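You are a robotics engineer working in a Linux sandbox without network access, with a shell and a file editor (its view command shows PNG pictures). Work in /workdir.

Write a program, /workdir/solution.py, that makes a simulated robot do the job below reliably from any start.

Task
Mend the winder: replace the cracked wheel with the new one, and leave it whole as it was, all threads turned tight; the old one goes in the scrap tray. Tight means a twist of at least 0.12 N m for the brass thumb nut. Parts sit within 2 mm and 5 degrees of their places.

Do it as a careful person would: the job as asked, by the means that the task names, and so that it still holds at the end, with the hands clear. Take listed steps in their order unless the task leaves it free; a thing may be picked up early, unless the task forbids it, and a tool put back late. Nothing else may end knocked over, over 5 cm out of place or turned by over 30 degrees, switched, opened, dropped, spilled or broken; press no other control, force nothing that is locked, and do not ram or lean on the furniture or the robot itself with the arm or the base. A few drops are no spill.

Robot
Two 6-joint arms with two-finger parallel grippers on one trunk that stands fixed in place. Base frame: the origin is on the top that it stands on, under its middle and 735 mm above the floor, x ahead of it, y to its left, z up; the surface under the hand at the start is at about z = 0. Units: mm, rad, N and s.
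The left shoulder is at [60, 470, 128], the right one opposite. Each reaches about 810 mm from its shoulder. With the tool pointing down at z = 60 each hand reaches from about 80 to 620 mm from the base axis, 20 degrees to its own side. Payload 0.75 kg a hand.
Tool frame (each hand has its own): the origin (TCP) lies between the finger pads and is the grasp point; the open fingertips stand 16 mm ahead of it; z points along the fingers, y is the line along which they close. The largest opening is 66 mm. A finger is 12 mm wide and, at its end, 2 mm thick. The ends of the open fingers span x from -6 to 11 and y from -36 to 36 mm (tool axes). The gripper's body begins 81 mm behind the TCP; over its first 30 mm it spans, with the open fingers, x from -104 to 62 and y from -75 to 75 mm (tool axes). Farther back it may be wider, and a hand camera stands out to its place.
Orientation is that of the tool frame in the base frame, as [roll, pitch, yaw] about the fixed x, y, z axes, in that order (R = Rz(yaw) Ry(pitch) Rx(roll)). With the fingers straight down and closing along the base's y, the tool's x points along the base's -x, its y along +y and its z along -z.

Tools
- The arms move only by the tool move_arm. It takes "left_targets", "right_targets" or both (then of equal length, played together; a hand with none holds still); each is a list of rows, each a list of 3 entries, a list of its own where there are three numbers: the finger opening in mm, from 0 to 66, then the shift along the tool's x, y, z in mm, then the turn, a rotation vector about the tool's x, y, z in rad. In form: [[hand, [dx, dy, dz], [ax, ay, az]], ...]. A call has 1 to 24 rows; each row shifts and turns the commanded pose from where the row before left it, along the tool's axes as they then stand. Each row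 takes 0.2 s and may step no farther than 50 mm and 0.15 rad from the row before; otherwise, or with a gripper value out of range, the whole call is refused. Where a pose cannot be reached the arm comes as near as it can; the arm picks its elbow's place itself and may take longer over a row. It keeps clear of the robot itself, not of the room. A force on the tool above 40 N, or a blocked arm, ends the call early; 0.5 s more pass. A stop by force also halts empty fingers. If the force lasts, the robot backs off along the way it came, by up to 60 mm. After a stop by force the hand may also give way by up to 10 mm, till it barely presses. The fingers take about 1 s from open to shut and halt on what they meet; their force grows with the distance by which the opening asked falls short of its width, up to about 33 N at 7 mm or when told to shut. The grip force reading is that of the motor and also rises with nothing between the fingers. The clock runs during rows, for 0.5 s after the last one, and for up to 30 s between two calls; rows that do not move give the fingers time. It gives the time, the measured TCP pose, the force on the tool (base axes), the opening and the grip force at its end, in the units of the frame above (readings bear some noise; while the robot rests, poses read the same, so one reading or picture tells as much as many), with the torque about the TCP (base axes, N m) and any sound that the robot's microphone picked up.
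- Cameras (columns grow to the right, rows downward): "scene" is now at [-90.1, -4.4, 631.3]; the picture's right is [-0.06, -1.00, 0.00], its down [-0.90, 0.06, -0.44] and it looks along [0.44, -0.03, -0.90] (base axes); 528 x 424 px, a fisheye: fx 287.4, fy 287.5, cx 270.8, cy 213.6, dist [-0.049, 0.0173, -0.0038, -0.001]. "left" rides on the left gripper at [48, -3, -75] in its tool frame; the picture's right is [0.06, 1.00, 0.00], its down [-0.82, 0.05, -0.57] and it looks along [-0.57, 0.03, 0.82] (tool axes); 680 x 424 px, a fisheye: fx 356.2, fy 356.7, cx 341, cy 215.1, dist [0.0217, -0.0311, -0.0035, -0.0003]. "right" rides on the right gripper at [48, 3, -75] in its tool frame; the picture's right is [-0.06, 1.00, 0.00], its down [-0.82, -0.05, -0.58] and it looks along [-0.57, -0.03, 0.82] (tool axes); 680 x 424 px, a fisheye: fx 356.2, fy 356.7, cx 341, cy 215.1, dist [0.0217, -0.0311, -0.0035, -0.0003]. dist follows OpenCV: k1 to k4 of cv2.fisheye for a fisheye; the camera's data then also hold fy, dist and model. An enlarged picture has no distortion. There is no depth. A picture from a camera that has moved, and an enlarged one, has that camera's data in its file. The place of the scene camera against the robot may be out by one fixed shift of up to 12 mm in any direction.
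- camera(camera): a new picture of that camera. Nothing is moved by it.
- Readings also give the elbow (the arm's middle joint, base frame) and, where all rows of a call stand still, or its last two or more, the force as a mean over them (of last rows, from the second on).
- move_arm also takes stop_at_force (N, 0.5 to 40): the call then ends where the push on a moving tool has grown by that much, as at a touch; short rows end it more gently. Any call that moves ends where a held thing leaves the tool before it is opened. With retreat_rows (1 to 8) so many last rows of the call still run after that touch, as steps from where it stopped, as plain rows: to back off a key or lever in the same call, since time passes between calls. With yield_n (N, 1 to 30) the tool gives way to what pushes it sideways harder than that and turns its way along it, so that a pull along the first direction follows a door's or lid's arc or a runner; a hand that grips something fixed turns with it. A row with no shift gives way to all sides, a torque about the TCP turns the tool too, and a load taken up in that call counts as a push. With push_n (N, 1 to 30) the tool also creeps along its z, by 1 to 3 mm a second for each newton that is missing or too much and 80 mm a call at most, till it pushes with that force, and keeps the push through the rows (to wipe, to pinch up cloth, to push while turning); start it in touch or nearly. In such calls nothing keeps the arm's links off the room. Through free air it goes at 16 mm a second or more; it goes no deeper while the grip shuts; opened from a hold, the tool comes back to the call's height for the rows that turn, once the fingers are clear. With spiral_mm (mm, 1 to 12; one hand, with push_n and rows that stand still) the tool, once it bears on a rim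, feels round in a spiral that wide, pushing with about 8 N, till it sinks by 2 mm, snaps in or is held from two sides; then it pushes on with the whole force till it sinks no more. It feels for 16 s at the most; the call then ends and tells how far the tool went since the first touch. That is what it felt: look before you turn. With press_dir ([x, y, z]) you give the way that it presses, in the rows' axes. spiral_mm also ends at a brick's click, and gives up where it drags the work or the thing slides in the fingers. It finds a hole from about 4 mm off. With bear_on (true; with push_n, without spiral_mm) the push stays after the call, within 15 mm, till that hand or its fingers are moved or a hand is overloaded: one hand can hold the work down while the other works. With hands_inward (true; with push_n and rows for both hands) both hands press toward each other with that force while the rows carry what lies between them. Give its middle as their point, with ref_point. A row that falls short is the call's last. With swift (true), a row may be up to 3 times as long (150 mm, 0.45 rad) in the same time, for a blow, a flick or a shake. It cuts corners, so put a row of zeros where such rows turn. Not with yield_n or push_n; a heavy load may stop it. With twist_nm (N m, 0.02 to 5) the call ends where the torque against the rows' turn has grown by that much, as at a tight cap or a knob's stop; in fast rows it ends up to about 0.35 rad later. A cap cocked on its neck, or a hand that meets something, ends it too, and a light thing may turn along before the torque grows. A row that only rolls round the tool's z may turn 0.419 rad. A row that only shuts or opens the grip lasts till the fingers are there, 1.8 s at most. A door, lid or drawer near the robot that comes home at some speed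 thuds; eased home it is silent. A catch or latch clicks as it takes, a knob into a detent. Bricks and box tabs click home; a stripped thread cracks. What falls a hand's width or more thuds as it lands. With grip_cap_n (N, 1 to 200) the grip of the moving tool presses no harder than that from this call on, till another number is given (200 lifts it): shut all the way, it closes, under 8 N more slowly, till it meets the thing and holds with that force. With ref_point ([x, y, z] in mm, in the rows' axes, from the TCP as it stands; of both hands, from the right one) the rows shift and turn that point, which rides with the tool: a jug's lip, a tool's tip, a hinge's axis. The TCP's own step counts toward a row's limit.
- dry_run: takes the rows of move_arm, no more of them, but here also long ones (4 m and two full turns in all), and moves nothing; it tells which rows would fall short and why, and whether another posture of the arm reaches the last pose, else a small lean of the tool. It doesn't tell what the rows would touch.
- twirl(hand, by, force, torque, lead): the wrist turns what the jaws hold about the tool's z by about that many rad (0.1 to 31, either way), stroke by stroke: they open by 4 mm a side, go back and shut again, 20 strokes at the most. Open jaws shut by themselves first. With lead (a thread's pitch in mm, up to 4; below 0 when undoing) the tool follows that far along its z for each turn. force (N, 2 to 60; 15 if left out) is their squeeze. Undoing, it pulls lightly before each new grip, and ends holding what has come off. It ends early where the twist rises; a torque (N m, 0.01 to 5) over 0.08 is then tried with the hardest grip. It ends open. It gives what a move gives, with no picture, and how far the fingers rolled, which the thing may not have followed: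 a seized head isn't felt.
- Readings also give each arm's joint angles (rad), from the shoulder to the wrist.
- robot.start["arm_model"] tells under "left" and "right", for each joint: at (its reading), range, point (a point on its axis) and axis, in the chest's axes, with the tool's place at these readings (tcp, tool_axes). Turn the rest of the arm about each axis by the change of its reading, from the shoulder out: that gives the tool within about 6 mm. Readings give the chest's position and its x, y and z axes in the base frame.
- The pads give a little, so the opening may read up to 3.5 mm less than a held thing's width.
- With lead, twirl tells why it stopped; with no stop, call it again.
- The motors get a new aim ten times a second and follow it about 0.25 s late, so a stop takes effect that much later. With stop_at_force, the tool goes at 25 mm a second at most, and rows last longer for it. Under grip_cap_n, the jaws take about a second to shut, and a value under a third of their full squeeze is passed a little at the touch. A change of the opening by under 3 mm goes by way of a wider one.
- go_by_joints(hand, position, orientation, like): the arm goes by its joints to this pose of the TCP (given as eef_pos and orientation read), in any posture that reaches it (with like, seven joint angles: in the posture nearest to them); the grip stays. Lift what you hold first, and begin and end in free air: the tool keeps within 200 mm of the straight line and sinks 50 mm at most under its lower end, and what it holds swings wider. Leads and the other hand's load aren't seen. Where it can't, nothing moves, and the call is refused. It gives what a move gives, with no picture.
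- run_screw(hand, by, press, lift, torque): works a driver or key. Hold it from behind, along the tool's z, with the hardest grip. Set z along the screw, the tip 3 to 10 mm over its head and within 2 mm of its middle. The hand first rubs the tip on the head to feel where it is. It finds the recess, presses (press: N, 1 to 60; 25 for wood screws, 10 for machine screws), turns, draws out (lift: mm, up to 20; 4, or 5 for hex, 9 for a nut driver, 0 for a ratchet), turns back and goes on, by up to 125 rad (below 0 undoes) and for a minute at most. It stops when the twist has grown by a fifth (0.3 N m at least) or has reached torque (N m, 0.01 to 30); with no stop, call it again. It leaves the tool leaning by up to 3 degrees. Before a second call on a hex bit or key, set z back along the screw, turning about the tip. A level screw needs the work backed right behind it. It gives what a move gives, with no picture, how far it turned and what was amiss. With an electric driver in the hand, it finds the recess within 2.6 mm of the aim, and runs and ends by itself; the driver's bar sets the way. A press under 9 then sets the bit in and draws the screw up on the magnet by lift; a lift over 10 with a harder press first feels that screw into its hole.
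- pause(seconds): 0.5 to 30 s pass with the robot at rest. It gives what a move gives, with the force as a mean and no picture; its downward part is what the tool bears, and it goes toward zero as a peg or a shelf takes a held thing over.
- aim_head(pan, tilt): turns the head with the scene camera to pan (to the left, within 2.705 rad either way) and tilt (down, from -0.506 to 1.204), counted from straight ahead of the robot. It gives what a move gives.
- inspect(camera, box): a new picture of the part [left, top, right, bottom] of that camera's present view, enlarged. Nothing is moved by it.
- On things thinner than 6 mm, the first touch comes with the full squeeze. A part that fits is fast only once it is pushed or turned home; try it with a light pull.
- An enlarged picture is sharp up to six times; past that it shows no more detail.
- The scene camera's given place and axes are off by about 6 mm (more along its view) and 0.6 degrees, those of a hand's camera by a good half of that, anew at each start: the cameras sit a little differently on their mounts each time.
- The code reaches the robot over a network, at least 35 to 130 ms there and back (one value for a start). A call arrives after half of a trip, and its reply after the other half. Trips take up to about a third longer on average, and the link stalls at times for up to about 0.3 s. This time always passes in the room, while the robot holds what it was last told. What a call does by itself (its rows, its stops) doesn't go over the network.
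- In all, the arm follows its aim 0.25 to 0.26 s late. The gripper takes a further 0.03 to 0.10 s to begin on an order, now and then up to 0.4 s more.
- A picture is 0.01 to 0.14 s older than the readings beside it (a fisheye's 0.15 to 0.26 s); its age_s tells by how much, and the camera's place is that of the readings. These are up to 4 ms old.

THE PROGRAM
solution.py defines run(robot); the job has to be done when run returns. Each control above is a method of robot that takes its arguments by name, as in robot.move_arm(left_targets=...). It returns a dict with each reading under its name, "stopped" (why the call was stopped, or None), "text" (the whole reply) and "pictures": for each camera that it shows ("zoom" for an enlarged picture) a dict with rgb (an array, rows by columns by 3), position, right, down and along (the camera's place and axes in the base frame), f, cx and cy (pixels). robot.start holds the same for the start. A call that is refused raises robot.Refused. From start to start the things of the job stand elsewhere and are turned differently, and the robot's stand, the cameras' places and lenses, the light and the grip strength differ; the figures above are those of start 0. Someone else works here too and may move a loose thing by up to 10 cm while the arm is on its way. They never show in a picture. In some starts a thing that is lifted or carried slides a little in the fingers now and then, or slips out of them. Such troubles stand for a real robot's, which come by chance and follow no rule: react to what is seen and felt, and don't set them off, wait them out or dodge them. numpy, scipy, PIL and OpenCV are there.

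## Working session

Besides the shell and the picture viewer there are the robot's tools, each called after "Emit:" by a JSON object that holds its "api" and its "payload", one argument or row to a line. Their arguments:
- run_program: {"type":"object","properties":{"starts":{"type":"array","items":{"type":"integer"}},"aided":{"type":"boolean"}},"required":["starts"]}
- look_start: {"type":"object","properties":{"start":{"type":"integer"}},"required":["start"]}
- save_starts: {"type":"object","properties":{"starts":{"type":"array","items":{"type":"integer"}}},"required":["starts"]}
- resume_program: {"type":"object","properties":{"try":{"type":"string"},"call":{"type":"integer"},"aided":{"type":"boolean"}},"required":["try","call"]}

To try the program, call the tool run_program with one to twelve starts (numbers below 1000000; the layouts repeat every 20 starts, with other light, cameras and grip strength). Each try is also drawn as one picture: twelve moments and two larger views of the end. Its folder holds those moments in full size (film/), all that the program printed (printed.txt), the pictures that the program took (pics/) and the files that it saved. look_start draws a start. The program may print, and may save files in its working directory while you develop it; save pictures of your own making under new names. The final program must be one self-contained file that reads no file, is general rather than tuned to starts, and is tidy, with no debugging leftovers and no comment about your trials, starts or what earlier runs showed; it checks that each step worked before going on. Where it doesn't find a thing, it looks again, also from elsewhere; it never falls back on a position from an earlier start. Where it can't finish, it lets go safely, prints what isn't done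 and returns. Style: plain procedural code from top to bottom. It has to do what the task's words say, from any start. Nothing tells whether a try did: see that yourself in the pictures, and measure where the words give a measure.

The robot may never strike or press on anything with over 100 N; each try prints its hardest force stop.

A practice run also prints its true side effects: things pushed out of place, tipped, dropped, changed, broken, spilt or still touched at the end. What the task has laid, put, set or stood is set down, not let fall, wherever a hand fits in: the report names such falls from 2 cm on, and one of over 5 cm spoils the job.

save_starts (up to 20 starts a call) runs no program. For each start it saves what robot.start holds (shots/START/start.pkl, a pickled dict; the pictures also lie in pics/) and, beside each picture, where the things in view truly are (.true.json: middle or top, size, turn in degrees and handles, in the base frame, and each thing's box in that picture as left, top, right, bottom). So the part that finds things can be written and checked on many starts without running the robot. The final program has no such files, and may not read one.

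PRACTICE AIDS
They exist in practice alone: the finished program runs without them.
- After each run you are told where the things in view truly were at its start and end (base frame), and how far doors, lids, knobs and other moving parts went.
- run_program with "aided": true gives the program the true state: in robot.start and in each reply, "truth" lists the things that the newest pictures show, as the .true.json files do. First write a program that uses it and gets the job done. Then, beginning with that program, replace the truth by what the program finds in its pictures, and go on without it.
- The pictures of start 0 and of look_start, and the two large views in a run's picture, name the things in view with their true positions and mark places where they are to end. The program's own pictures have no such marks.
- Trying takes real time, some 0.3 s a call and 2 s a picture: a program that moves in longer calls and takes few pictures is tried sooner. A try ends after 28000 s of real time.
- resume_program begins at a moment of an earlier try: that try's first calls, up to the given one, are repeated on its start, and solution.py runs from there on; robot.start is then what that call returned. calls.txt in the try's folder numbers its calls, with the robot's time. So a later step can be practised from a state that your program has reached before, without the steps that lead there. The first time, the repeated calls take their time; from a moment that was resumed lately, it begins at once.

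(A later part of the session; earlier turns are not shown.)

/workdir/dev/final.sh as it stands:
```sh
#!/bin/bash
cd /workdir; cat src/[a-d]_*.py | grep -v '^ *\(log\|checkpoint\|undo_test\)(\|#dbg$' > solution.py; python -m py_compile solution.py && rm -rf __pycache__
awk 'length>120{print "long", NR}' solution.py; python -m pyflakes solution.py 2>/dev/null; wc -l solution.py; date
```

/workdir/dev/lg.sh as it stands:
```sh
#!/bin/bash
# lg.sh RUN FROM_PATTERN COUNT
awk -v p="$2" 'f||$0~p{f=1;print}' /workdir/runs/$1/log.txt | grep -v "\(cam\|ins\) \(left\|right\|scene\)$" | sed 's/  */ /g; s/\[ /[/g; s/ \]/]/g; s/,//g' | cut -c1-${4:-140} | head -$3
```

Emit:
{"api": "run_program", "payload": {
  "starts": [240,241,243,245,247,248,250,252,254,256,258,249],
  "aided": true
}}

```text
start 240: the program ran to its end; ended at 1278 s after 934 calls; force stops 0; side effects: none; picture: runs/034_start240/film.png
truly, at the start (base frame, mm): bench winder middle [283.0, 26.0, 51.0], turned -97.0 degrees; new wheel middle [173.0, 24.0, 13.0], turned 79.0 degrees; brass thumb nut middle [275.0, 32.0, 81.0], turned -97.0 degrees; cracked wheel middle [275.0, 32.0, 66.0], turned -97.0 degrees; scrap top [333.0, 209.0, 10.0], turned -169.0 degrees; scrap tray middle [333.0, 209.0, 18.0], turned -169.0 degrees; winder leaflet middle [528.0, 82.0, 133.0], turned -87.0 degrees; winder project board middle [251.0, 50.0, 3.0], turned -91.0 degrees
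truly, at the end (base frame, mm): bench winder middle [282.0, 27.0, 51.0], turned -97.0 degrees; new wheel middle [275.0, 32.0, 66.0], turned 71.0 degrees; brass thumb nut middle [275.0, 33.0, 87.0], turned 142.0 degrees; cracked wheel middle [337.0, 206.0, 17.0], turned 47.0 degrees; scrap top [333.0, 209.0, 10.0], turned -169.0 degrees; scrap tray middle [333.0, 209.0, 18.0], turned -169.0 degrees; winder leaflet middle [528.0, 82.0, 133.0], turned -87.0 degrees; winder project board middle [251.0, 50.0, 3.0], turned -91.0 degrees
NOTE 237 heard thud
The winder is mended, its nut tight with about 0.00 N m.

start 241: the program ran to its end; ended at 1321 s after 948 calls; force stops 0; side effects: none; picture: runs/034_start241/film.png
truly, at the start (base frame, mm): bench winder middle [276.0, 3.0, 51.0], turned -83.0 degrees; new wheel middle [136.0, 209.0, 13.0], turned -126.0 degrees; brass thumb nut middle [268.0, 7.0, 81.0], turned -83.0 degrees; cracked wheel middle [268.0, 7.0, 66.0], turned -83.0 degrees; scrap top [227.0, -182.0, 10.0], turned -91.0 degrees; winder leaflet middle [486.0, -12.0, 133.0], turned -89.0 degrees; scrap tray middle [227.0, -182.0, 18.0], turned -91.0 degrees; winder project board middle [224.0, -6.0, 3.0], turned -91.0 degrees
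truly, at the end (base frame, mm): bench winder middle [275.0, 5.0, 51.0], turned -84.0 degrees; new wheel middle [266.0, 9.0, 66.0], turned -55.0 degrees; brass thumb nut middle [266.0, 9.0, 87.0], turned -177.0 degrees; cracked wheel middle [219.0, -189.0, 17.0], turned 104.0 degrees; scrap top [227.0, -182.0, 10.0], turned -91.0 degrees; scrap tray middle [227.0, -182.0, 18.0], turned -91.0 degrees; winder leaflet middle [486.0, -12.0, 133.0], turned -89.0 degrees; winder project board middle [224.0, -7.0, 3.0], turned -91.0 degrees
NOTE 306 the right upper arm leant on something, up to 27 N 
NOTE 307 the right upper arm leant on something, up to 24 N 
NOTE 308 the right upper arm leant on something, up to 32 N 
NOTE 315 the right upper arm leant on something, up to 21 N 
NOTE 316 the right upper arm leant on something, up to 23 N 
NOTE 419 heard thud
The winder is mended, its nut tight with about 0.00 N m.

start 243: the program ran to its end; ended at 1088 s after 783 calls; force stops 0; side effects: none; picture: runs/034_start243/film.png
truly, at the start (base frame, mm): bench winder middle [186.0, 9.0, 51.0], turned -71.0 degrees; new wheel middle [171.0, 191.0, 13.0], turned 50.0 degrees; brass thumb nut middle [177.0, 11.0, 81.0], turned -71.0 degrees; cracked wheel middle [177.0, 11.0, 66.0], turned -71.0 degrees; scrap top [209.0, -172.0, 10.0], turned -90.0 degrees; winder leaflet middle [474.0, -80.0, 133.0], turned -86.0 degrees; scrap tray middle [209.0, -172.0, 18.0], turned -90.0 degrees; winder project board middle [205.0, 3.0, 3.0], turned -90.0 degrees
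truly, at the end (base frame, mm): bench winder middle [188.0, 9.0, 51.0], turned -69.0 degrees; new wheel middle [179.0, 11.0, 66.0], turned -137.0 degrees; brass thumb nut middle [179.0, 11.0, 87.0], turned -74.0 degrees; cracked wheel middle [207.0, -174.0, 17.0], turned 107.0 degrees; scrap top [209.0, -172.0, 10.0], turned -90.0 degrees; winder leaflet middle [474.0, -80.0, 133.0], turned -86.0 degrees; scrap tray middle [209.0, -172.0, 18.0], turned -90.0 degrees; winder project board middle [205.0, 3.0, 3.0], turned -90.0 degrees
NOTE 194 heard thud
NOTE 430 left hand out of reach, approached as far as the arm can row 3 (row 3: the arm can't take that pose from this posture; short by 3.0 mm and 0.07 rad)
NOTE 431 left hand out of reach, approached as far as the arm can row 2 (row 2: the arm can't take that pose from this posture; short by 3.0 mm and 0.052 rad)
NOTE 661 the right upper arm leant on something, up to 42 N 
NOTE 662 the right upper arm leant on something, up to 33 N 
NOTE 663 the right upper arm leant on something, up to 48 N 
NOTE 664 the right upper arm leant on something, up to 18 N 
NOTE 665 the right upper arm leant on something, up to 36 N 
NOTE 666 the right upper arm leant on something, up to 37 N 
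NOTE 667 the right upper arm leant on something, up to 15 N 
The winder is mended, its nut tight with about 0.00 N m.

start 245: the program ran to its end; ended at 1331 s after 990 calls; force stops 0; side effects: none; picture: runs/034_start245/film.png
truly, at the start (base frame, mm): bench winder middle [280.0, -15.0, 51.0], turned -75.0 degrees; new wheel middle [317.0, 186.0, 13.0], turned 75.0 degrees; brass thumb nut middle [271.0, -12.0, 81.0], turned -75.0 degrees; cracked wheel middle [271.0, -12.0, 66.0], turned -75.0 degrees; scrap top [295.0, -182.0, 10.0], turned -92.0 degrees; scrap tray middle [295.0, -182.0, 18.0], turned -92.0 degrees; winder project board middle [297.0, -7.0, 3.0], turned -92.0 degrees; winder leaflet middle [584.0, 9.0, 133.0], turned -87.0 degrees
truly, at the end (base frame, mm): bench winder middle [278.0, -14.0, 51.0], turned -76.0 degrees; new wheel middle [269.0, -11.0, 66.0], turned 144.0 degrees; brass thumb nut middle [269.0, -11.0, 87.0], turned 133.0 degrees; cracked wheel middle [294.0, -187.0, 17.0], turned 88.0 degrees; scrap top [294.0, -189.0, 10.0], turned -89.0 degrees; scrap tray middle [294.0, -189.0, 18.0], turned -89.0 degrees; winder project board middle [297.0, -7.0, 3.0], turned -92.0 degrees; winder leaflet middle [584.0, 9.0, 133.0], turned -87.0 degrees
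NOTE 199 heard thud
The winder is mended, its nut tight with about 0.00 N m.

start 247: the program ran to its end; ended at 680 s after 529 calls; force stops 0; side effects: none; picture: runs/034_start247/film.png
truly, at the start (base frame, mm): bench winder middle [231.0, 87.0, 51.0], turned -88.0 degrees; new wheel middle [344.0, 94.0, 13.0], turned -100.0 degrees; brass thumb nut middle [222.0, 91.0, 81.0], turned -88.0 degrees; cracked wheel middle [222.0, 91.0, 66.0], turned -88.0 degrees; scrap top [281.0, -96.0, 10.0], turned -84.0 degrees; scrap tray middle [281.0, -96.0, 18.0], turned -84.0 degrees; winder leaflet middle [539.0, 65.0, 133.0], turned -89.0 degrees; winder project board middle [257.0, 78.0, 3.0], turned -84.0 degrees
truly, at the end (base frame, mm): bench winder middle [230.0, 87.0, 51.0], turned -88.0 degrees; new wheel middle [222.0, 92.0, 66.0], turned 123.0 degrees; brass thumb nut middle [222.0, 91.0, 87.0], turned -21.0 degrees; cracked wheel middle [282.0, -94.0, 17.0], turned 165.0 degrees; scrap top [283.0, -95.0, 10.0], turned -83.0 degrees; scrap tray middle [283.0, -95.0, 18.0], turned -83.0 degrees; winder leaflet middle [539.0, 65.0, 133.0], turned -89.0 degrees; winder project board middle [256.0, 78.0, 3.0], turned -84.0 degrees
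The winder is mended, its nut tight with about 0.00 N m.

start 248: the program ran to its end; ended at 1195 s after 878 calls; force stops 0; side effects: none; picture: runs/034_start248/film.png
truly, at the start (base frame, mm): bench winder middle [211.0, 18.0, 51.0], turned -97.0 degrees; new wheel middle [336.0, -24.0, 13.0], turned 28.0 degrees; brass thumb nut middle [204.0, 24.0, 81.0], turned -97.0 degrees; cracked wheel middle [204.0, 24.0, 66.0], turned -97.0 degrees; scrap top [245.0, -133.0, 10.0], turned -95.0 degrees; scrap tray middle [245.0, -133.0, 18.0], turned -95.0 degrees; winder project board middle [256.0, 41.0, 3.0], turned -95.0 degrees; winder leaflet middle [534.0, 19.0, 133.0], turned -90.0 degrees
truly, at the end (base frame, mm): bench winder middle [211.0, 17.0, 51.0], turned -97.0 degrees; new wheel middle [203.0, 23.0, 66.0], turned -33.0 degrees; brass thumb nut middle [203.0, 23.0, 87.0], turned -1.0 degrees; cracked wheel middle [251.0, -138.0, 17.0], turned 11.0 degrees; scrap top [245.0, -133.0, 10.0], turned -95.0 degrees; scrap tray middle [245.0, -133.0, 18.0], turned -95.0 degrees; winder project board middle [256.0, 41.0, 3.0], turned -95.0 degrees; winder leaflet middle [534.0, 19.0, 133.0], turned -90.0 degrees
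NOTE 815 heard thud
The winder is mended, its nut tight with about 0.00 N m.

start 250: the program ran to its end; ended at 841 s after 646 calls; force stops 0; side effects: none; picture: runs/034_start250/film.png
truly, at the start (base frame, mm): bench winder middle [302.0, -51.0, 51.0], turned -129.0 degrees; new wheel middle [254.0, 155.0, 13.0], turned -159.0 degrees; brass thumb nut middle [299.0, -42.0, 81.0], turned -129.0 degrees; cracked wheel middle [299.0, -42.0, 66.0], turned -129.0 degrees; scrap top [328.0, -236.0, 10.0], turned -88.0 degrees; scrap tray middle [328.0, -236.0, 18.0], turned -88.0 degrees; winder project board middle [316.0, -61.0, 3.0], turned -88.0 degrees; winder leaflet middle [594.0, -96.0, 133.0], turned -90.0 degrees
truly, at the end (base frame, mm): bench winder middle [300.0, -54.0, 51.0], turned -125.0 degrees; new wheel middle [296.0, -45.0, 66.0], turned -100.0 degrees; brass thumb nut middle [296.0, -45.0, 87.0], turned -57.0 degrees; cracked wheel middle [322.0, -231.0, 17.0], turned 104.0 degrees; scrap top [328.0, -236.0, 10.0], turned -88.0 degrees; scrap tray middle [328.0, -236.0, 18.0], turned -88.0 degrees; winder project board middle [316.0, -61.0, 3.0], turned -88.0 degrees; winder leaflet middle [594.0, -96.0, 133.0], turned -90.0 degrees
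The winder is mended, its nut tight with about 0.00 N m.

start 252: the program ran to its end; ended at 1236 s after 881 calls; force stops 0; side effects: none; picture: runs/034_start252/film.png
truly, at the start (base frame, mm): bench winder middle [242.0, -60.0, 51.0], turned -117.0 degrees; new wheel middle [227.0, 151.0, 13.0], turned -155.0 degrees; brass thumb nut middle [238.0, -52.0, 81.0], turned -117.0 degrees; cracked wheel middle [238.0, -52.0, 66.0], turned -117.0 degrees; scrap top [267.0, -256.0, 10.0], turned -87.0 degrees; scrap tray middle [267.0, -256.0, 18.0], turned -87.0 degrees; winder leaflet middle [529.0, -83.0, 133.0], turned -86.0 degrees; winder project board middle [253.0, -82.0, 3.0], turned -87.0 degrees
truly, at the end (base frame, mm): bench winder middle [242.0, -60.0, 51.0], turned -117.0 degrees; new wheel middle [237.0, -52.0, 66.0], turned 136.0 degrees; brass thumb nut middle [237.0, -52.0, 87.0], turned -105.0 degrees; cracked wheel middle [272.0, -255.0, 17.0], turned 124.0 degrees; scrap top [267.0, -256.0, 10.0], turned -87.0 degrees; scrap tray middle [267.0, -256.0, 18.0], turned -87.0 degrees; winder leaflet middle [529.0, -83.0, 133.0], turned -86.0 degrees; winder project board middle [253.0, -82.0, 3.0], turned -87.0 degrees
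NOTE 625 heard thud
The winder is mended, its nut tight with about 0.00 N m.

start 254: the program ran to its end; ended at 942 s after 727 calls; force stops 0; side effects: none; picture: runs/034_start254/film.png
truly, at the start (base frame, mm): bench winder middle [230.0, -58.0, 51.0], turned -91.0 degrees; new wheel middle [212.0, 134.0, 13.0], turned 148.0 degrees; brass thumb nut middle [222.0, -53.0, 81.0], turned -91.0 degrees; cracked wheel middle [222.0, -53.0, 66.0], turned -91.0 degrees; scrap top [370.0, -35.0, 10.0], turned 82.0 degrees; winder project board middle [278.0, -75.0, 3.0], turned -89.0 degrees; scrap tray middle [370.0, -35.0, 18.0], turned 82.0 degrees; winder leaflet middle [562.0, -111.0, 133.0], turned -93.0 degrees
truly, at the end (base frame, mm): bench winder middle [243.0, -67.0, 51.0], turned -86.0 degrees; new wheel middle [235.0, -62.0, 66.0], turned 135.0 degrees; brass thumb nut middle [235.0, -62.0, 87.0], turned -156.0 degrees; cracked wheel middle [370.0, -36.0, 17.0], turned 41.0 degrees; scrap top [371.0, -35.0, 10.0], turned 82.0 degrees; winder leaflet middle [562.0, -111.0, 133.0], turned -93.0 degrees; winder project board middle [279.0, -75.0, 3.0], turned -89.0 degrees; scrap tray middle [371.0, -35.0, 18.0], turned 82.0 degrees
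The winder is mended, its nut tight with about 0.00 N m.

start 256: the program ran to its end; ended at 994 s after 773 calls; force stops 0; side effects: none; picture: runs/034_start256/film.png
truly, at the start (base frame, mm): bench winder middle [368.0, 63.0, 51.0], turned -97.0 degrees; new wheel middle [244.0, 132.0, 13.0], turned -73.0 degrees; brass thumb nut middle [360.0, 69.0, 81.0], turned -97.0 degrees; cracked wheel middle [360.0, 69.0, 66.0], turned -97.0 degrees; scrap top [301.0, -146.0, 10.0], turned -95.0 degrees; scrap tray middle [301.0, -146.0, 18.0], turned -95.0 degrees; winder project board middle [312.0, 29.0, 3.0], turned -95.0 degrees; winder leaflet middle [597.0, -4.0, 133.0], turned -90.0 degrees
truly, at the end (base frame, mm): bench winder middle [368.0, 65.0, 51.0], turned -96.0 degrees; new wheel middle [361.0, 71.0, 66.0], turned -149.0 degrees; brass thumb nut middle [361.0, 71.0, 87.0], turned 115.0 degrees; cracked wheel middle [295.0, -147.0, 17.0], turned 79.0 degrees; scrap top [301.0, -145.0, 10.0], turned -95.0 degrees; scrap tray middle [301.0, -145.0, 18.0], turned -95.0 degrees; winder project board middle [312.0, 30.0, 3.0], turned -95.0 degrees; winder leaflet middle [597.0, -4.0, 133.0], turned -90.0 degrees
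NOTE 261 heard thud
The winder is mended, its nut tight with about 0.00 N m.

start 258: the program ran to its end; ended at 1027 s after 804 calls; force stops 0; side effects: none; picture: runs/034_start258/film.png
truly, at the start (base frame, mm): bench winder middle [211.0, -48.0, 51.0], turned -75.0 degrees; new wheel middle [168.0, 180.0, 13.0], turned -147.0 degrees; brass thumb nut middle [202.0, -45.0, 81.0], turned -75.0 degrees; cracked wheel middle [202.0, -45.0, 66.0], turned -75.0 degrees; scrap top [264.0, -206.0, 10.0], turned -88.0 degrees; scrap tray middle [264.0, -206.0, 18.0], turned -88.0 degrees; winder project board middle [252.0, -31.0, 3.0], turned -88.0 degrees; winder leaflet middle [530.0, -64.0, 133.0], turned -93.0 degrees
truly, at the end (base frame, mm): bench winder middle [210.0, -48.0, 51.0], turned -74.0 degrees; new wheel middle [200.0, -45.0, 66.0], turned -164.0 degrees; brass thumb nut middle [201.0, -45.0, 87.0], turned -137.0 degrees; cracked wheel middle [261.0, -203.0, 17.0], turned -171.0 degrees; scrap top [264.0, -206.0, 10.0], turned -88.0 degrees; scrap tray middle [264.0, -206.0, 18.0], turned -88.0 degrees; winder leaflet middle [530.0, -64.0, 133.0], turned -93.0 degrees; winder project board middle [252.0, -31.0, 3.0], turned -88.0 degrees
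The winder is mended, its nut tight with about 0.00 N m.

start 249: the program ran to its end; ended at 1116 s after 816 calls; force stops 0; side effects: none; picture: runs/034_start249/film.png
truly, at the start (base frame, mm): bench winder middle [211.0, 60.0, 51.0], turned -90.0 degrees; new wheel middle [334.0, -22.0, 13.0], turned -105.0 degrees; brass thumb nut middle [203.0, 65.0, 81.0], turned -90.0 degrees; cracked wheel middle [203.0, 65.0, 66.0], turned -90.0 degrees; scrap top [268.0, -125.0, 10.0], turned -87.0 degrees; scrap tray middle [268.0, -125.0, 18.0], turned -87.0 degrees; winder project board middle [255.0, 50.0, 3.0], turned -87.0 degrees; winder leaflet middle [538.0, 26.0, 133.0], turned -91.0 degrees
truly, at the end (base frame, mm): bench winder middle [190.0, 66.0, 51.0], turned -103.0 degrees; new wheel middle [184.0, 73.0, 66.0], turned 119.0 degrees; brass thumb nut middle [184.0, 72.0, 87.0], turned -153.0 degrees; cracked wheel middle [270.0, -76.0, 17.0], turned -157.0 degrees; scrap top [267.0, -76.0, 10.0], turned -62.0 degrees; scrap tray middle [267.0, -76.0, 18.0], turned -62.0 degrees; winder project board middle [255.0, 50.0, 3.0], turned -87.0 degrees; winder leaflet middle [538.0, 26.0, 133.0], turned -91.0 degrees
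The winder is mended, its nut tight with about 0.00 N m.
```

```bash
cd /workdir && dev/final.sh; python dev/drops.py 034 | tr -d '\n' | sed 's/034_/\n/g; s/   */ /g; s/, /,/g'; echo; dev/lg.sh 034_start241 "#304 " 16 150;  dev/lg.sh 034_start243 "#658 " 12 150; grep -n "scrap(\|^tray" runs/034_start249/log.txt | sed 's/  */ /g' | cut -c1-150
```

```text
1450 solution.py
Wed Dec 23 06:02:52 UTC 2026

start240 [mounts] [nut] #129 thu [-52,-39,62] t180: TURN EDGE #239 thu [126,-72,13] t0: [old] #308 cra [-89,24,32] t90: EDGE #377 cra [-178,8,28] t30: [new] #455 new [13,-76,13] t180: TURN EDGE #573 new [6,-17,79] t54: EDGE [nut] #694 thu [-55,-15,62] t0: #725 thu [-47,-39,62] t180: TURN #765 thu [-45,-46,61] t172: TURN EDGE [tray]
start241 [mounts] [nut] nut does not come up; EDGE TURN #203 thu [-68,-143,13] t180: nut not expected; TURN stopped in row 8 (right hand): arm; TURN EDGE #421 thu [2,-85,13] t0: #454 thu [-43,-41,62] t8: [old] #531 cra [167,-56,27] t25: [new] #603 new [-141,-75,13] t0: #628 new [-13,-14,79] t56: EDGE [nut] #741 thu [-56,-43,62] t172: TURN EDGE #880 thu [65,-68,13] t0: [tray]
start243 [mounts] [nut] #138 thu [-75,-89,19] t94: EDGE #162 thu [178,-164,13] t0: #196 thu [104,-122,13] t0: nut not expected; [old] #280 cra [164,-31,27] t24: [new] #350 new [-117,33,13] t0: #378 new [-118,26,13] t180: TURN new not expected; EDGE [nut] #594 thu [-59,-45,61] t172: TURN stopped in row 9 (right hand): arm; stopped in row 3 (right hand): arm; stopped in row 4 (right hand): arm;x2 #697 thu [96,-78,13] t0: [tray]
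start245 [mounts] [nut] #137 thu [-42,-16,68] t90: EDGE #201 thu [-180,37,13] t0: nut not expected; [old] #290 cra [115,-9,29] t137: #324 cra [163,-15,17] t180: [new] #395 new [-60,-2,76] t145: TURN EDGE #546 new [-45,118,13] t180: TURN EDGE [nut] #717 thu [105,-51,19] t90: EDGE fingers met something; EDGE TURN #811 thu [-211,-15,13] t180: TURN EDGE #922 thu [-107,-4,13] t0: [tray]
start247 [mounts] [nut] #121 thu [-47,-15,62] t0: [old] #184 cra [126,25,26] t148: #221 cra [163,42,29] t149: [new] #298 new [4,24,76] t40: #340 new [1,22,76] t43: [nut] #439 thu [-50,-14,62] t0: #469 thu [-44,-160,7] t0: [tray]
start248 [mounts] [nut] #162 thu [83,-95,14] t99: EDGE TURN EDGE #298 thu [-64,24,62] t0: [old] #374 cra [27,13,76] t39: #405 cra [56,23,83] t24: [new] #492 new [7,39,62] t0: #518 new [-1,16,79] t53: EDGE fingers missed new wheel; EDGE [nut] #706 thu [-86,-166,7] t180: TURN EDGE #817 thu [-156,109,13] t0: [tray]
start249 [mounts] [nut] #135 thu [-33,-21,62] t0: [old] #211 cra [208,64,17] t180: #241 cra [156,75,23] t173: [new] fingers met something; #353 new [65,97,30] t56: EDGE #395 new [-107,-51,13] t0: #422 new [-99,-75,32] t90: EDGE winder not was; [nut] #620 thu [-40,-17,65] t34: #662 thu [-41,-23,62] t180: nut not expected; TURN EDGE [tray]
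start250 [mounts] [nut] #125 thu [-56,-10,62] t0: [old] #200 cra [44,45,71] t22: #229 cra [118,119,28] t30: [new] #312 new [-85,-92,13] t0: #337 new [-59,-71,32] t90: EDGE fingers met something; [nut] #505 thu [-38,-21,62] t0: #536 thu [-35,-19,68] t90: EDGE [tray]
start252 [mounts] [nut] #131 thu [-67,0,68] t90: EDGE TURN nut not expected; TURN EDGE #329 thu [5,-37,68] t94: EDGE [old] #429 cra [132,96,37] t0: #453 cra [143,105,29] t34: [new] #536 new [-122,-82,13] t180: TURN EDGE #627 new [-69,-98,13] t0: [nut] #713 thu [-47,-36,62] t180: TURN EDGE #819 thu [158,2,13] t0: [tray]
start254 [mounts] [nut] #142 thu [-18,-2,80] t3: #175 thu [-37,-16,68] t90: EDGE fingers met something; EDGE fingers met something; EDGE fingers met something; EDGE fingers missed nut; EDGE [old] #366 cra [-8,42,62] t0: #390 cra [-18,91,29] t34: [new] #474 new [-69,1,72] t26: #505 new [-53,5,74] t33: winder not was; [nut] #627 thu [-74,-40,62] t5: #660 thu [-46,-21,62] t0: [tray]
start256 [mounts] [nut] #143 thu [-50,-16,62] t0: [old] #230 cra [66,-18,75] t36: #263 cra [126,-25,13] t0: right hand's camera does not show ;x2 [new] #381 new [-5,-26,74] t36: winder not was; [nut] #505 thu [-63,-112,13] t180: TURN EDGE #611 thu [-72,-45,61] t172: TURN EDGE [tray]
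start258 [mounts] [nut] #139 thu [-46,-13,66] t36: [old] #229 cra [98,5,32] t90: EDGE #313 cra [168,-30,30] t37: [new] #384 new [-29,7,76] t39: [nut] #492 thu [-215,-74,7] t180: TURN EDGE #597 thu [20,140,13] t0: #638 thu [12,127,13] t180: TURN EDGE [tray]
 #304 402.50 7r g16 [-4.5 -4.3 6.4] R [168.7 5.3 129.8] F [1.9 9.2 0.2] Tz -0.08 w 24.40 25.60 
 #305 407.10 20r g16 [180.8 121.9 -14.5] R [114.1 -205.6 141.9] F [1.1 4.8 0.1] Tz 0.08 w 24.40 25.10 
 #306 409.30 10r g16 [8.3 5. 6.4] R [106.8 -212.7 128.8] F [1.9 -1.4 -3.5] Tz 0.03 w 24.40 25.10 row 8 (right hand): the arm was blocked (upper arm on
SETBACK stopped in row 8 (right hand): the arm was blocked (upper arm on something outside); the commanded pose is now the measured one
 #307 413.20 5r g16 [-11.2 -4.4 -18.1] R [107.9 -211.2 143.5] F [3.5 6.6 -6.5] Tz -0.01 w 24.40 25.40 {'the right upper arm leant on something up to 2
 #308 414.10 1r g16 [-4.2 -3.7 3.9] R [108.9 -206.4 148.9] F [-1.7 -1.4 -2.4] Tz 0.07 w 24.40 25.50 {'the right upper arm leant on something up to 32 
 #309 418.70 20r g16 [54.3 13.6 94.9] R [109.7 -201.0 47.6] F [0.0 0.6 2.4] Tz 0.01 w 24.40 25.40 
 #310 420.90 8r g16 [8.7 6.4 8.2] R [106.0 -205.5 35.6] F [0.5 1.2 3.3] Tz 0.02 w 24.40 25.10 
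 #311 422.20 3r g16 [2.9 -2.5 2.] R [106.5 -206.5 33.1] F [-0.4 1.2 1.7] Tz 0.00 w 24.40 25.00 
 #312 423.20 2r g16 [0.9 1.6 3.3] R [107.8 -206.7 31.2] F [1.1 -3.5 9.9] Tz 0.01 w 24.40 25.50 
 #313 424.50 1r g36 [0. 0. 0.] R [107.5 -206.9 29.1] F [-1.4 0.0 1.8] Tz 0.01 w 36.40 0.10 
CHECKPOINT 313 STEP put_nut_aside
 #314 426.80 8r g36 [-18.9 -6.1 -27.3] R [106.8 -208.0 56.0] F [0.0 0.2 -3.7] Tz -0.02 w 36.40 0.10 
 #315 429.10 8r g36 [-49.5 -16.1 -89.3] R [111.3 -205.3 155.5] F [-0.3 1.8 -4.2] Tz 0.03 w 36.40 0.10 {'the right upper arm leant on something up to 2
 #316 432.70 15r g66 [-12.1 -246.6 -57.1] R [350.6 -294.3 213.6] F [-4.3 -1.9 -3.3] Tz 0.07 w 66.00 0.00 {'the right upper arm leant on something up t
 #317 433.50 1r g66 [0. 0. 0.] R [350.7 -294.3 214.1] F [-4.6 -2.1 -2.9] Tz 0.04 w 66.00 0.20 
 #658 932.40 7r g16 [-3.8 2.8 8.6] R [104.5 -108.7 133.5] F [-1.3 -5.5 -1.4] Tz -0.01 w 24.40 27.90 
 #659 937.80 24r g16 [42.8 51.8 -3.3] R [108.2 -189.6 136.0] F [0.5 3.9 0.2] Tz 0.04 w 24.40 27.80 
 #660 939.30 4r g16 [4.6 -1.8 -0.3] R [108.9 -195.5 136.3] F [0.5 2.4 -2.0] Tz 0.11 w 24.40 27.80 
 #661 942.20 9r g16 [-0.4 6.6 0.4] R [118.1 -194.9 131.5] F [-0.3 0.4 0.3] Tz -0.06 w 24.40 28.50 row 9 (right hand): the arm was blocked (upper arm o
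SETBACK stopped in row 9 (right hand): the arm was blocked (upper arm on something outside); the commanded pose is now the measured one
 #662 945.60 5r g16 [-15.3 0.3 -12.9] R [118.0 -195.1 138.2] F [-0.3 11.5 -7.9] Tz 0.04 w 24.40 28.10 {'the right upper arm leant on something up to 3
 #663 946.80 4r g16 [9.5 2.4 -22.2] R [117.3 -197.5 135.3] F [0.9 4.0 -2.3] Tz -0.04 w 24.40 28.40 row 3 (right hand): the arm was blocked (upper arm 
 #664 947.80 1r g36 [0. 0. 0.] R [118.4 -196.5 136.9] F [-0.2 0.8 0.3] Tz -0.02 w 36.40 0.20 {'the right upper arm leant on something up to 18 N': ''}
SETBACK stopped in row 3 (right hand): the arm was blocked (upper arm on something outside); the commanded pose is now the measured one
CHECKPOINT 664 STEP put_nut_on
 #665 949.20 12r g66 [-112.5 -253.1 -40.] R [123.3 -200.4 136.7] F [1.1 1.6 1.7] Tz -0.04 w 66.00 0.20 row 4 (right hand): the arm was blocked; the co
SETBACK stopped in row 4 (right hand): the arm was blocked; the commanded pose is now the measured one
7: #6 cam scene bench(211, 60, 51, -90, 0) new(334, -22, 13, -105, 0) brass(203, 65, 81, -90, 0) cracked(203, 65, 66, -90, 0) scrap(268, -125, 18, -87
328: #232 cam right cracked(254, -144, 23, 59, 179) scrap(266, -126, 23, -88, 1)
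333: #236 cam right cracked(267, -126, 56, 144, 178) scrap(250, -112, 58, -2, 1)
334:tray 0.65 [-18. 84. 0.]
339: #241 cam scene cracked(270, -91, 23, 71, 173) scrap(269, -76, 25, -64, 7)
383:tray 0.26 [-8. 10. 0.]
452: #317 cam scene new(335, -22, 13, -105, 0) cracked(273, -76, 25, -159, 173) scrap(268, -78, 25, -64, 7)
496: #347 cam left new(335, -23, 22, -104, 0) cracked(273, -77, 29, -159, 169) scrap(268, -78, 29, -65, 11)
503: #353 cam scene new(295, -1, 30, -119, 56) cracked(270, -75, 17, -157, 180) scrap(267, -76, 18, -62, 0)
```

```bash
cd /workdir && wc -l solution.py src/*.py && cat dev/final.sh && cat src/b_arm.py
```

```text
  1450 solution.py
   134 src/a_geom.py
   197 src/b_arm.py
   353 src/c_vis.py
   788 src/d_job.py
  2922 total
#!/bin/bash
cd /workdir; cat src/[a-d]_*.py | grep -v '^ *\(log\|checkpoint\|undo_test\)(\|#dbg$' > solution.py; python -m py_compile solution.py && rm -rf __pycache__
awk 'length>120{print "long", NR}' solution.py; python -m pyflakes solution.py 2>/dev/null; wc -l solution.py; date
# ---------------------------------------------------------------- arms

def make_arm(robot, side):
    model = robot.start["arm_model"][side]
    sign = 1 if side == "left" else -1
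    chest = np.array(robot.start["chest position"])
    axes = np.array(model["axis"])[JOINTS]
    camera_axes = turn([0, 0, -0.0598 * sign]) @ turn([0, -0.6125, 0]) @ turn([0, 0, np.pi / 2])
    arm = {
        "robot": robot, "side": side, "sign": sign, "grip": 66.0,
        "axes": axes / norm(axes, axis=1)[:, None],
        "points": np.array(model["point"])[JOINTS] + chest,
        "zero": np.array(model["at"])[JOINTS],
        "range": np.array(model["range"])[JOINTS],
        "tool": frame(model["tcp"] + chest, turn(turn_vector(np.array(model["tool_axes"]).T))),
        "mount": frame([48.0, -2.85 * sign, -74.6], camera_axes),
        "located": False, "part": None, "shift": np.zeros(3), "offsets": np.zeros(6), "windup": np.zeros(6),
    }
    note_reading(arm, robot.start)
    arm["aim"] = arm["read"]
    return arm


def forward(arm, angles):
    """Tool pose and Jacobian at these joint angles."""
    pose, axes, points = np.eye(4), [], []
    for axis, point, angle in zip(arm["axes"], arm["points"], angles - arm["zero"]):
        axes.append(pose[:3, :3] @ axis)
        points.append(apply(pose, point))
        swing = turn(axis * angle)
        pose = pose @ frame(point - swing @ point, swing)
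    pose = pose @ arm["tool"]
    return pose, np.hstack([np.cross(axes, pose[:3, 3] - points), axes]).T


def inverse(arm, goal, angles):
    weight = np.array([1, 1, 1, WRIST_LENGTH, WRIST_LENGTH, WRIST_LENGTH])
    for _ in range(30):
        pose, jacobian = forward(arm, angles)
        jacobian = jacobian * weight[:, None]
        step = np.linalg.solve(jacobian.T @ jacobian + 10 * np.eye(6),
                               jacobian.T @ (difference(goal, pose) * weight))
        angles = angles + step / max(1, abs(step).max() / 0.4)
        if abs(step).max() < 1e-4:
            break
    return angles


def note_reading(arm, reply):
    side = arm["side"]
    arm["reply"] = reply
    arm["read"] = frame(reply[side + "_eef_pos"],
                        Rotation.from_euler("xyz", reply[side + "_orientation"]).as_matrix())
    arm["angles"] = inverse(arm, arm["read"], np.array(reply[side + "_joint angles"])[JOINTS])
    arm["width"] = reply[side + "_gripper_width"]


def tool_pose(arm):
    """Where the tool is, given the errors that the hand camera has measured."""
    return frame(arm["shift"]) @ forward(arm, arm["angles"] + arm["offsets"])[0]


def push_on(arm):
    return arm["reply"][arm["side"] + "_contact_force"][2]


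def twist_on(arm):
    return arm["reply"][arm["side"] + "_wrist_torque"][2]


def note_tool_pose(arm, tool):
    """Explain a measured tool pose by a level shift of the arm and by offsets of its joints."""
    wrist = -UP * WRIST_LENGTH
    arm["shift"] = (apply(tool, wrist) - apply(arm["read"], wrist)) * [1, 1, 0]
    arm["offsets"] = inverse(arm, frame(-arm["shift"]) @ tool, arm["angles"] + arm["offsets"]) - arm["angles"]


def shoulder(arm):
    return arm["points"][1] + arm["shift"]


def easy_yaw(arm, point):
    """The tool's yaw over this point with the wrist in the middle of its range."""
    way = shoulder(arm) - point
    return np.arctan2(way[1], way[0])


def wrist_turn(arm):
    tool = tool_pose(arm)
    return wrapped(yaw_of(tool) - easy_yaw(arm, tool[:3, 3]))


def overreach(arm, pose):
    """By how much, along the level, the pose is too far from the shoulder."""
    way = apply(pose, -UP * WRIST_LENGTH) - shoulder(arm)
    return norm(way[:2]) - np.sqrt((ARM_LENGTH - 10) ** 2 - way[2] ** 2)


def wrist_bend(arm, pose):
    """The angle between the forearm and the tool at this pose."""
    wrist = apply(pose, -UP * WRIST_LENGTH)
    way = wrist - shoulder(arm)
    slope = np.arcsin(way[2] / norm(way)) - np.arccos(min(norm(way) / ARM_LENGTH, 1))
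    return np.arccos(np.clip(pointing_down(easy_yaw(arm, wrist), np.pi / 2 + slope)[:, 2] @ pose[:3, 2], -1, 1))


def send(arm, aims, **options):
    """Play the aims as rows; False if a stop that was asked for ended them."""
    for first in range(0, len(aims), 24):
        rows = []
        for aim in aims[first:first + 24]:
            step = np.round(inv(arm["aim"]) @ aim, 9)
            rows.append([float(arm["grip"]), step[:3, 3].tolist(), turn_vector(step[:3, :3]).tolist()])
            arm["aim"] = aim
        note_reading(arm, arm["robot"].move_arm(**{arm["side"] + "_targets": rows}, **options))
        if arm["reply"]["stopped"]:
            arm["aim"] = arm["read"]
            require(options, arm["reply"]["stopped"])
            return False
        if any("out of reach" in name for name in arm["reply"]):  # the rows after the one that fell short were dropped
            arm["aim"] = arm["read"]
            require(norm(aims[-1] - arm["read"]) < 60, "the %s hand cannot get there" % arm["side"])
            break
    return True


def set_grip(arm, opening):
    arm["grip"] = opening
    send(arm, [arm["aim"]])


def eased(start, change, stride):
    """Aims along a straight line, slow at both ends."""
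    count = int(1.5 * max(norm(change[:3]) / stride, norm(change[3:]) / 0.14)) + 1 + (norm(change[:3]) > 10)
    share = np.arange(1, count + 1) / count
    return [displaced(start, change * s) for s in share ** 2 * (3 - 2 * share)]


def move_joints(arm, change, stride=40.0):
    """Move the joints by this much, winding each one up against its friction as needed."""
    moving = abs(change) > 0.0012
    wanted = np.where(moving, 0.75 * np.sign(change) * JOINT_SLACK,
                      np.clip(arm["windup"], -0.3 * JOINT_SLACK, 0.3 * JOINT_SLACK))
    order = change + wanted - arm["windup"]
    before = arm["angles"]
    step = difference(forward(arm, before + order)[0], arm["read"])
    if norm(step[3:]) > 1.5 and step[3:] @ forward(arm, before)[1][3:] @ order < 0:
        step[3:] *= 1 - 2 * np.pi / norm(step[3:])
    send(arm, eased(arm["aim"], step, stride))
    moved = arm["angles"] - before
    slid = ramp(abs(moved), 0.001, 0.005)
    kept = np.clip(arm["windup"] + order - moved, -JOINT_SLACK, JOINT_SLACK)
    arm["windup"] = slid * 0.9 * np.sign(moved) * JOINT_SLACK + (1 - slid) * 0.8 * kept


def move_to(arm, goal, stride=40.0):
    """Go to the goal, or as near as the arm reaches."""
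    back = turn(UP * easy_yaw(arm, apply(goal, -UP * WRIST_LENGTH)))[:, 0] * max(overreach(arm, goal), 0)
    angles = inverse(arm, frame(back - arm["shift"]) @ goal, arm["angles"] + arm["offsets"]) - arm["offsets"]
    move_joints(arm, np.clip(wrapped(angles), *(arm["range"] + [0.03, -0.03]).T) - arm["angles"], stride)


def nudge(arm, shift, axes):
    """Shift the fingertips along the x and y of these axes with the two wrist joints, which have little friction."""
    jacobian = axes.T @ forward(arm, arm["angles"] + arm["offsets"])[1][:3]
    change = np.zeros(6)
    change[3:5] = np.linalg.solve(jacobian[:2, 3:5], shift[:2])
    move_joints(arm, change)


def settle(arm, goal, across, along):
    """Correct the pose till it is this near to the goal, across and along the axis of the part's place.

    Fingers that touch down just short of the goal stay there.
    """
    axes = arm["place"][:3, :3]
    for count in range(14):
        miss = difference(goal, tool_pose(arm))
        shift = miss[:3] @ axes
        if count and push_on(arm) > 10 and miss[2] < 0:
            require(miss[2] > -5, "the fingers have met something")
            goal = raised(goal, 1.5 - miss[2])
            move_to(arm, goal, 6.0)
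        elif abs(shift[2]) > along or norm(shift[:2]) > 3 or norm(miss[3:]) > 0.025:
            move_to(arm, goal, 6.0)
        elif norm(shift[:2]) > across:
            nudge(arm, shift, axes)
        else:
            return


def roll(arm, angle, step=0.4, **options):
    """Turn the hand about its own axis, anticlockwise seen from above."""
    angles = np.linspace(0, angle, int(abs(angle) / step) + 2)[1:]
    return send(arm, [arm["aim"] @ frame(np.zeros(3), turn(-UP * each)) for each in angles], **options)
```

```bash
cd /workdir && cat src/a_geom.py
```

```text
"""Mend the bobbin winder: nut off, cracked wheel to the scrap tray, new wheel on, nut tight.

Lengths are in mm and angles in rad. Poses are 4 x 4 matrices. The winder's frame has its origin
on the table under the spindle, x toward the grey drum and y toward the spool pin.
"""
from functools import cache
from itertools import product

import cv2
import numpy as np
from numpy.linalg import inv, norm
from scipy.ndimage import gaussian_filter1d
from scipy.optimize import differential_evolution
from scipy.spatial.transform import Rotation

# The things of the job. A part's frame lies in the middle of its underside.
MAT_TOP, PLATE_TOP, TRAY_FLOOR, TRAY_RIM = 6.0, 55.0, 10.0, 30.0
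BODY_X, BODY_Y, BODY_TOP, BODY_ROUNDING = (-80.0, 90.0), (-47.0, 63.0), 53.7, 4.5
FELT_CENTRE, FELT_RADIUS = (-59.0, 44.0, 56.1), 10.8
CAPSTAN = (-34, 0, 7, 75)  # x, y, radius, top
POSTS = (CAPSTAN, (47, 0, 20, 75), (47, 0, 4, 86), (-59, 44, 4, 96), (71, 44, 7, 68))
SPINDLE_TIP, THREAD_START = 86.0, 79.7
TRAY_X, TRAY_Y = (-46.0, 46.0), (-60.0, 60.0)
PART_HEIGHT, HUB_RADIUS = 14.0, 19.0
# "pad" is where along the tool's x it is held, and "match" the least score of its colours that counts.
# "faces" lists the circles on its top and, if other, its underside: radius, height, what shows inside and outside.
OLD_WHEEL = {"name": "cracked wheel", "radius": 26.0, "seat": 59.7, "pad": 4.0, "colour": "brown", "match": 0.15,
             "faces": [[(HUB_RADIUS, 14, "not brown", "brown")]]}
NEW_WHEEL = {"name": "new wheel", "radius": 26.0, "seat": 59.7, "pad": 4.0, "colour": "dark", "match": 0.05,
             "faces": [[(HUB_RADIUS, 14, "lighter", "black")]]}
NUT = {"name": "thumb nut", "radius": 13.0, "seat": 73.7, "pad": 0.5, "colour": "gold", "match": 0.15,
       "faces": [[(3.2, 14, "rough", "smooth"), (12.0, 14, "smooth", "rough")],
                 [(4.0, 14, "rough", "smooth"), (8.9, 14, "smooth", "rough"), (12.0, 10, "smooth", "rough")]]}

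# The robot.
FINGER_REACH = 16.0
WRIST_LENGTH = 200.0
ARM_LENGTH = 605.0
JOINTS = [0, 1, 3, 4, 5, 6]
JOINT_SLACK = np.array([0.0045, 0.013, 0.005, 0.002, 0.001, 0.004])

# The way of working.
UP = np.array([0.0, 0.0, 1.0])
BENCH = np.array([270.0, 0.0, 0.0])  # the middle of what both arms reach
NUT_REST = (-60.0, -20.0, PLATE_TOP)  # a bare spot on the winder's plate
CLEAR_HEIGHT = 135.0
HEADROOM = 19.0  # under a carried part, as the arm sags and the part may slide down in the fingers
APPROACH = 95.0  # the hand comes to a part on the bench from this far back
SQUEEZE = 10.0  # the fingers are told to shut by this much more than a part's width
SWING = 2.5  # the wrist's turn to either side in one stroke
TWIST_WANTED, TWIST_LEAST = 0.20, 0.15  # N m beyond the wrist's own friction
LEANS = (0.0, 0.15, 0.3, 0.45, -0.2, -0.4, -0.6)
STEEP = 0.9  # a part that is tilted more than this stands on its rim
TURNING_LEAN = -0.6  # with this lean the hand clears the bench both with a part that lies and one that stands
PANS = (0.0, 0.4, -0.4)
ATTEMPTS = 9


def require(condition, trouble):
    if not condition:
        raise RuntimeError(trouble)


# ---------------------------------------------------------------- geometry

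def turn(vector):
    return cv2.Rodrigues(np.asarray(vector, float))[0]


def turn_vector(matrix):
    return Rotation.from_matrix(matrix).as_rotvec()


def frame(position, axes=np.eye(3)):
    pose = np.eye(4)
    pose[:3, :3], pose[:3, 3] = axes, position
    return pose


def apply(pose, points):
    return np.asarray(points, float) @ pose[:3, :3].T + pose[:3, 3]


def raised(pose, height):
    return frame(UP * height) @ pose


def backed(tool, distance):
    return tool @ frame(-UP * distance)


def difference(goal, pose):
    """Shift and turn, in base axes, that take pose to goal."""
    return np.r_[goal[:3, 3] - pose[:3, 3], turn_vector(goal[:3, :3] @ pose[:3, :3].T)]


def displaced(pose, change):
    return frame(pose[:3, 3] + change[:3], turn(change[3:]) @ pose[:3, :3])


def pointing_down(yaw, lean=0.0):
    """Tool axes with the camera toward yaw and the wrist leaning that way."""
    return turn(UP * yaw) @ np.diag([1.0, -1.0, -1.0]) @ turn([0, -lean, 0])


def yaw_of(pose):
    return np.arctan2(pose[1, 0], pose[0, 0])


def tilt_of(pose):
    return np.arccos(np.clip(pose[2, 2], -1, 1))


def levelled(pose):
    """The pose without its turn about its own z, and without a tilt that is too small to be real."""
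    axis = np.cross(UP, pose[:3, 2])
    return frame(pose[:3, 3], turn(axis / norm(axis) * tilt_of(pose)) if tilt_of(pose) > 0.06 else np.eye(3))


def wrapped(angle):
    return (angle + np.pi) % (2 * np.pi) - np.pi


def ramp(value, zero, one):
    return np.clip((value - zero) / (one - zero), 0, 1)


def outside_box(x, y, x_range, y_range):
    """Distance from a rectangle, below zero inside it."""
    across = np.maximum(x_range[0] - x, x - x_range[1])
    along = np.maximum(y_range[0] - y, y - y_range[1])
    return np.hypot(np.maximum(across, 0), np.maximum(along, 0)) + np.minimum(np.maximum(across, along), 0)
```

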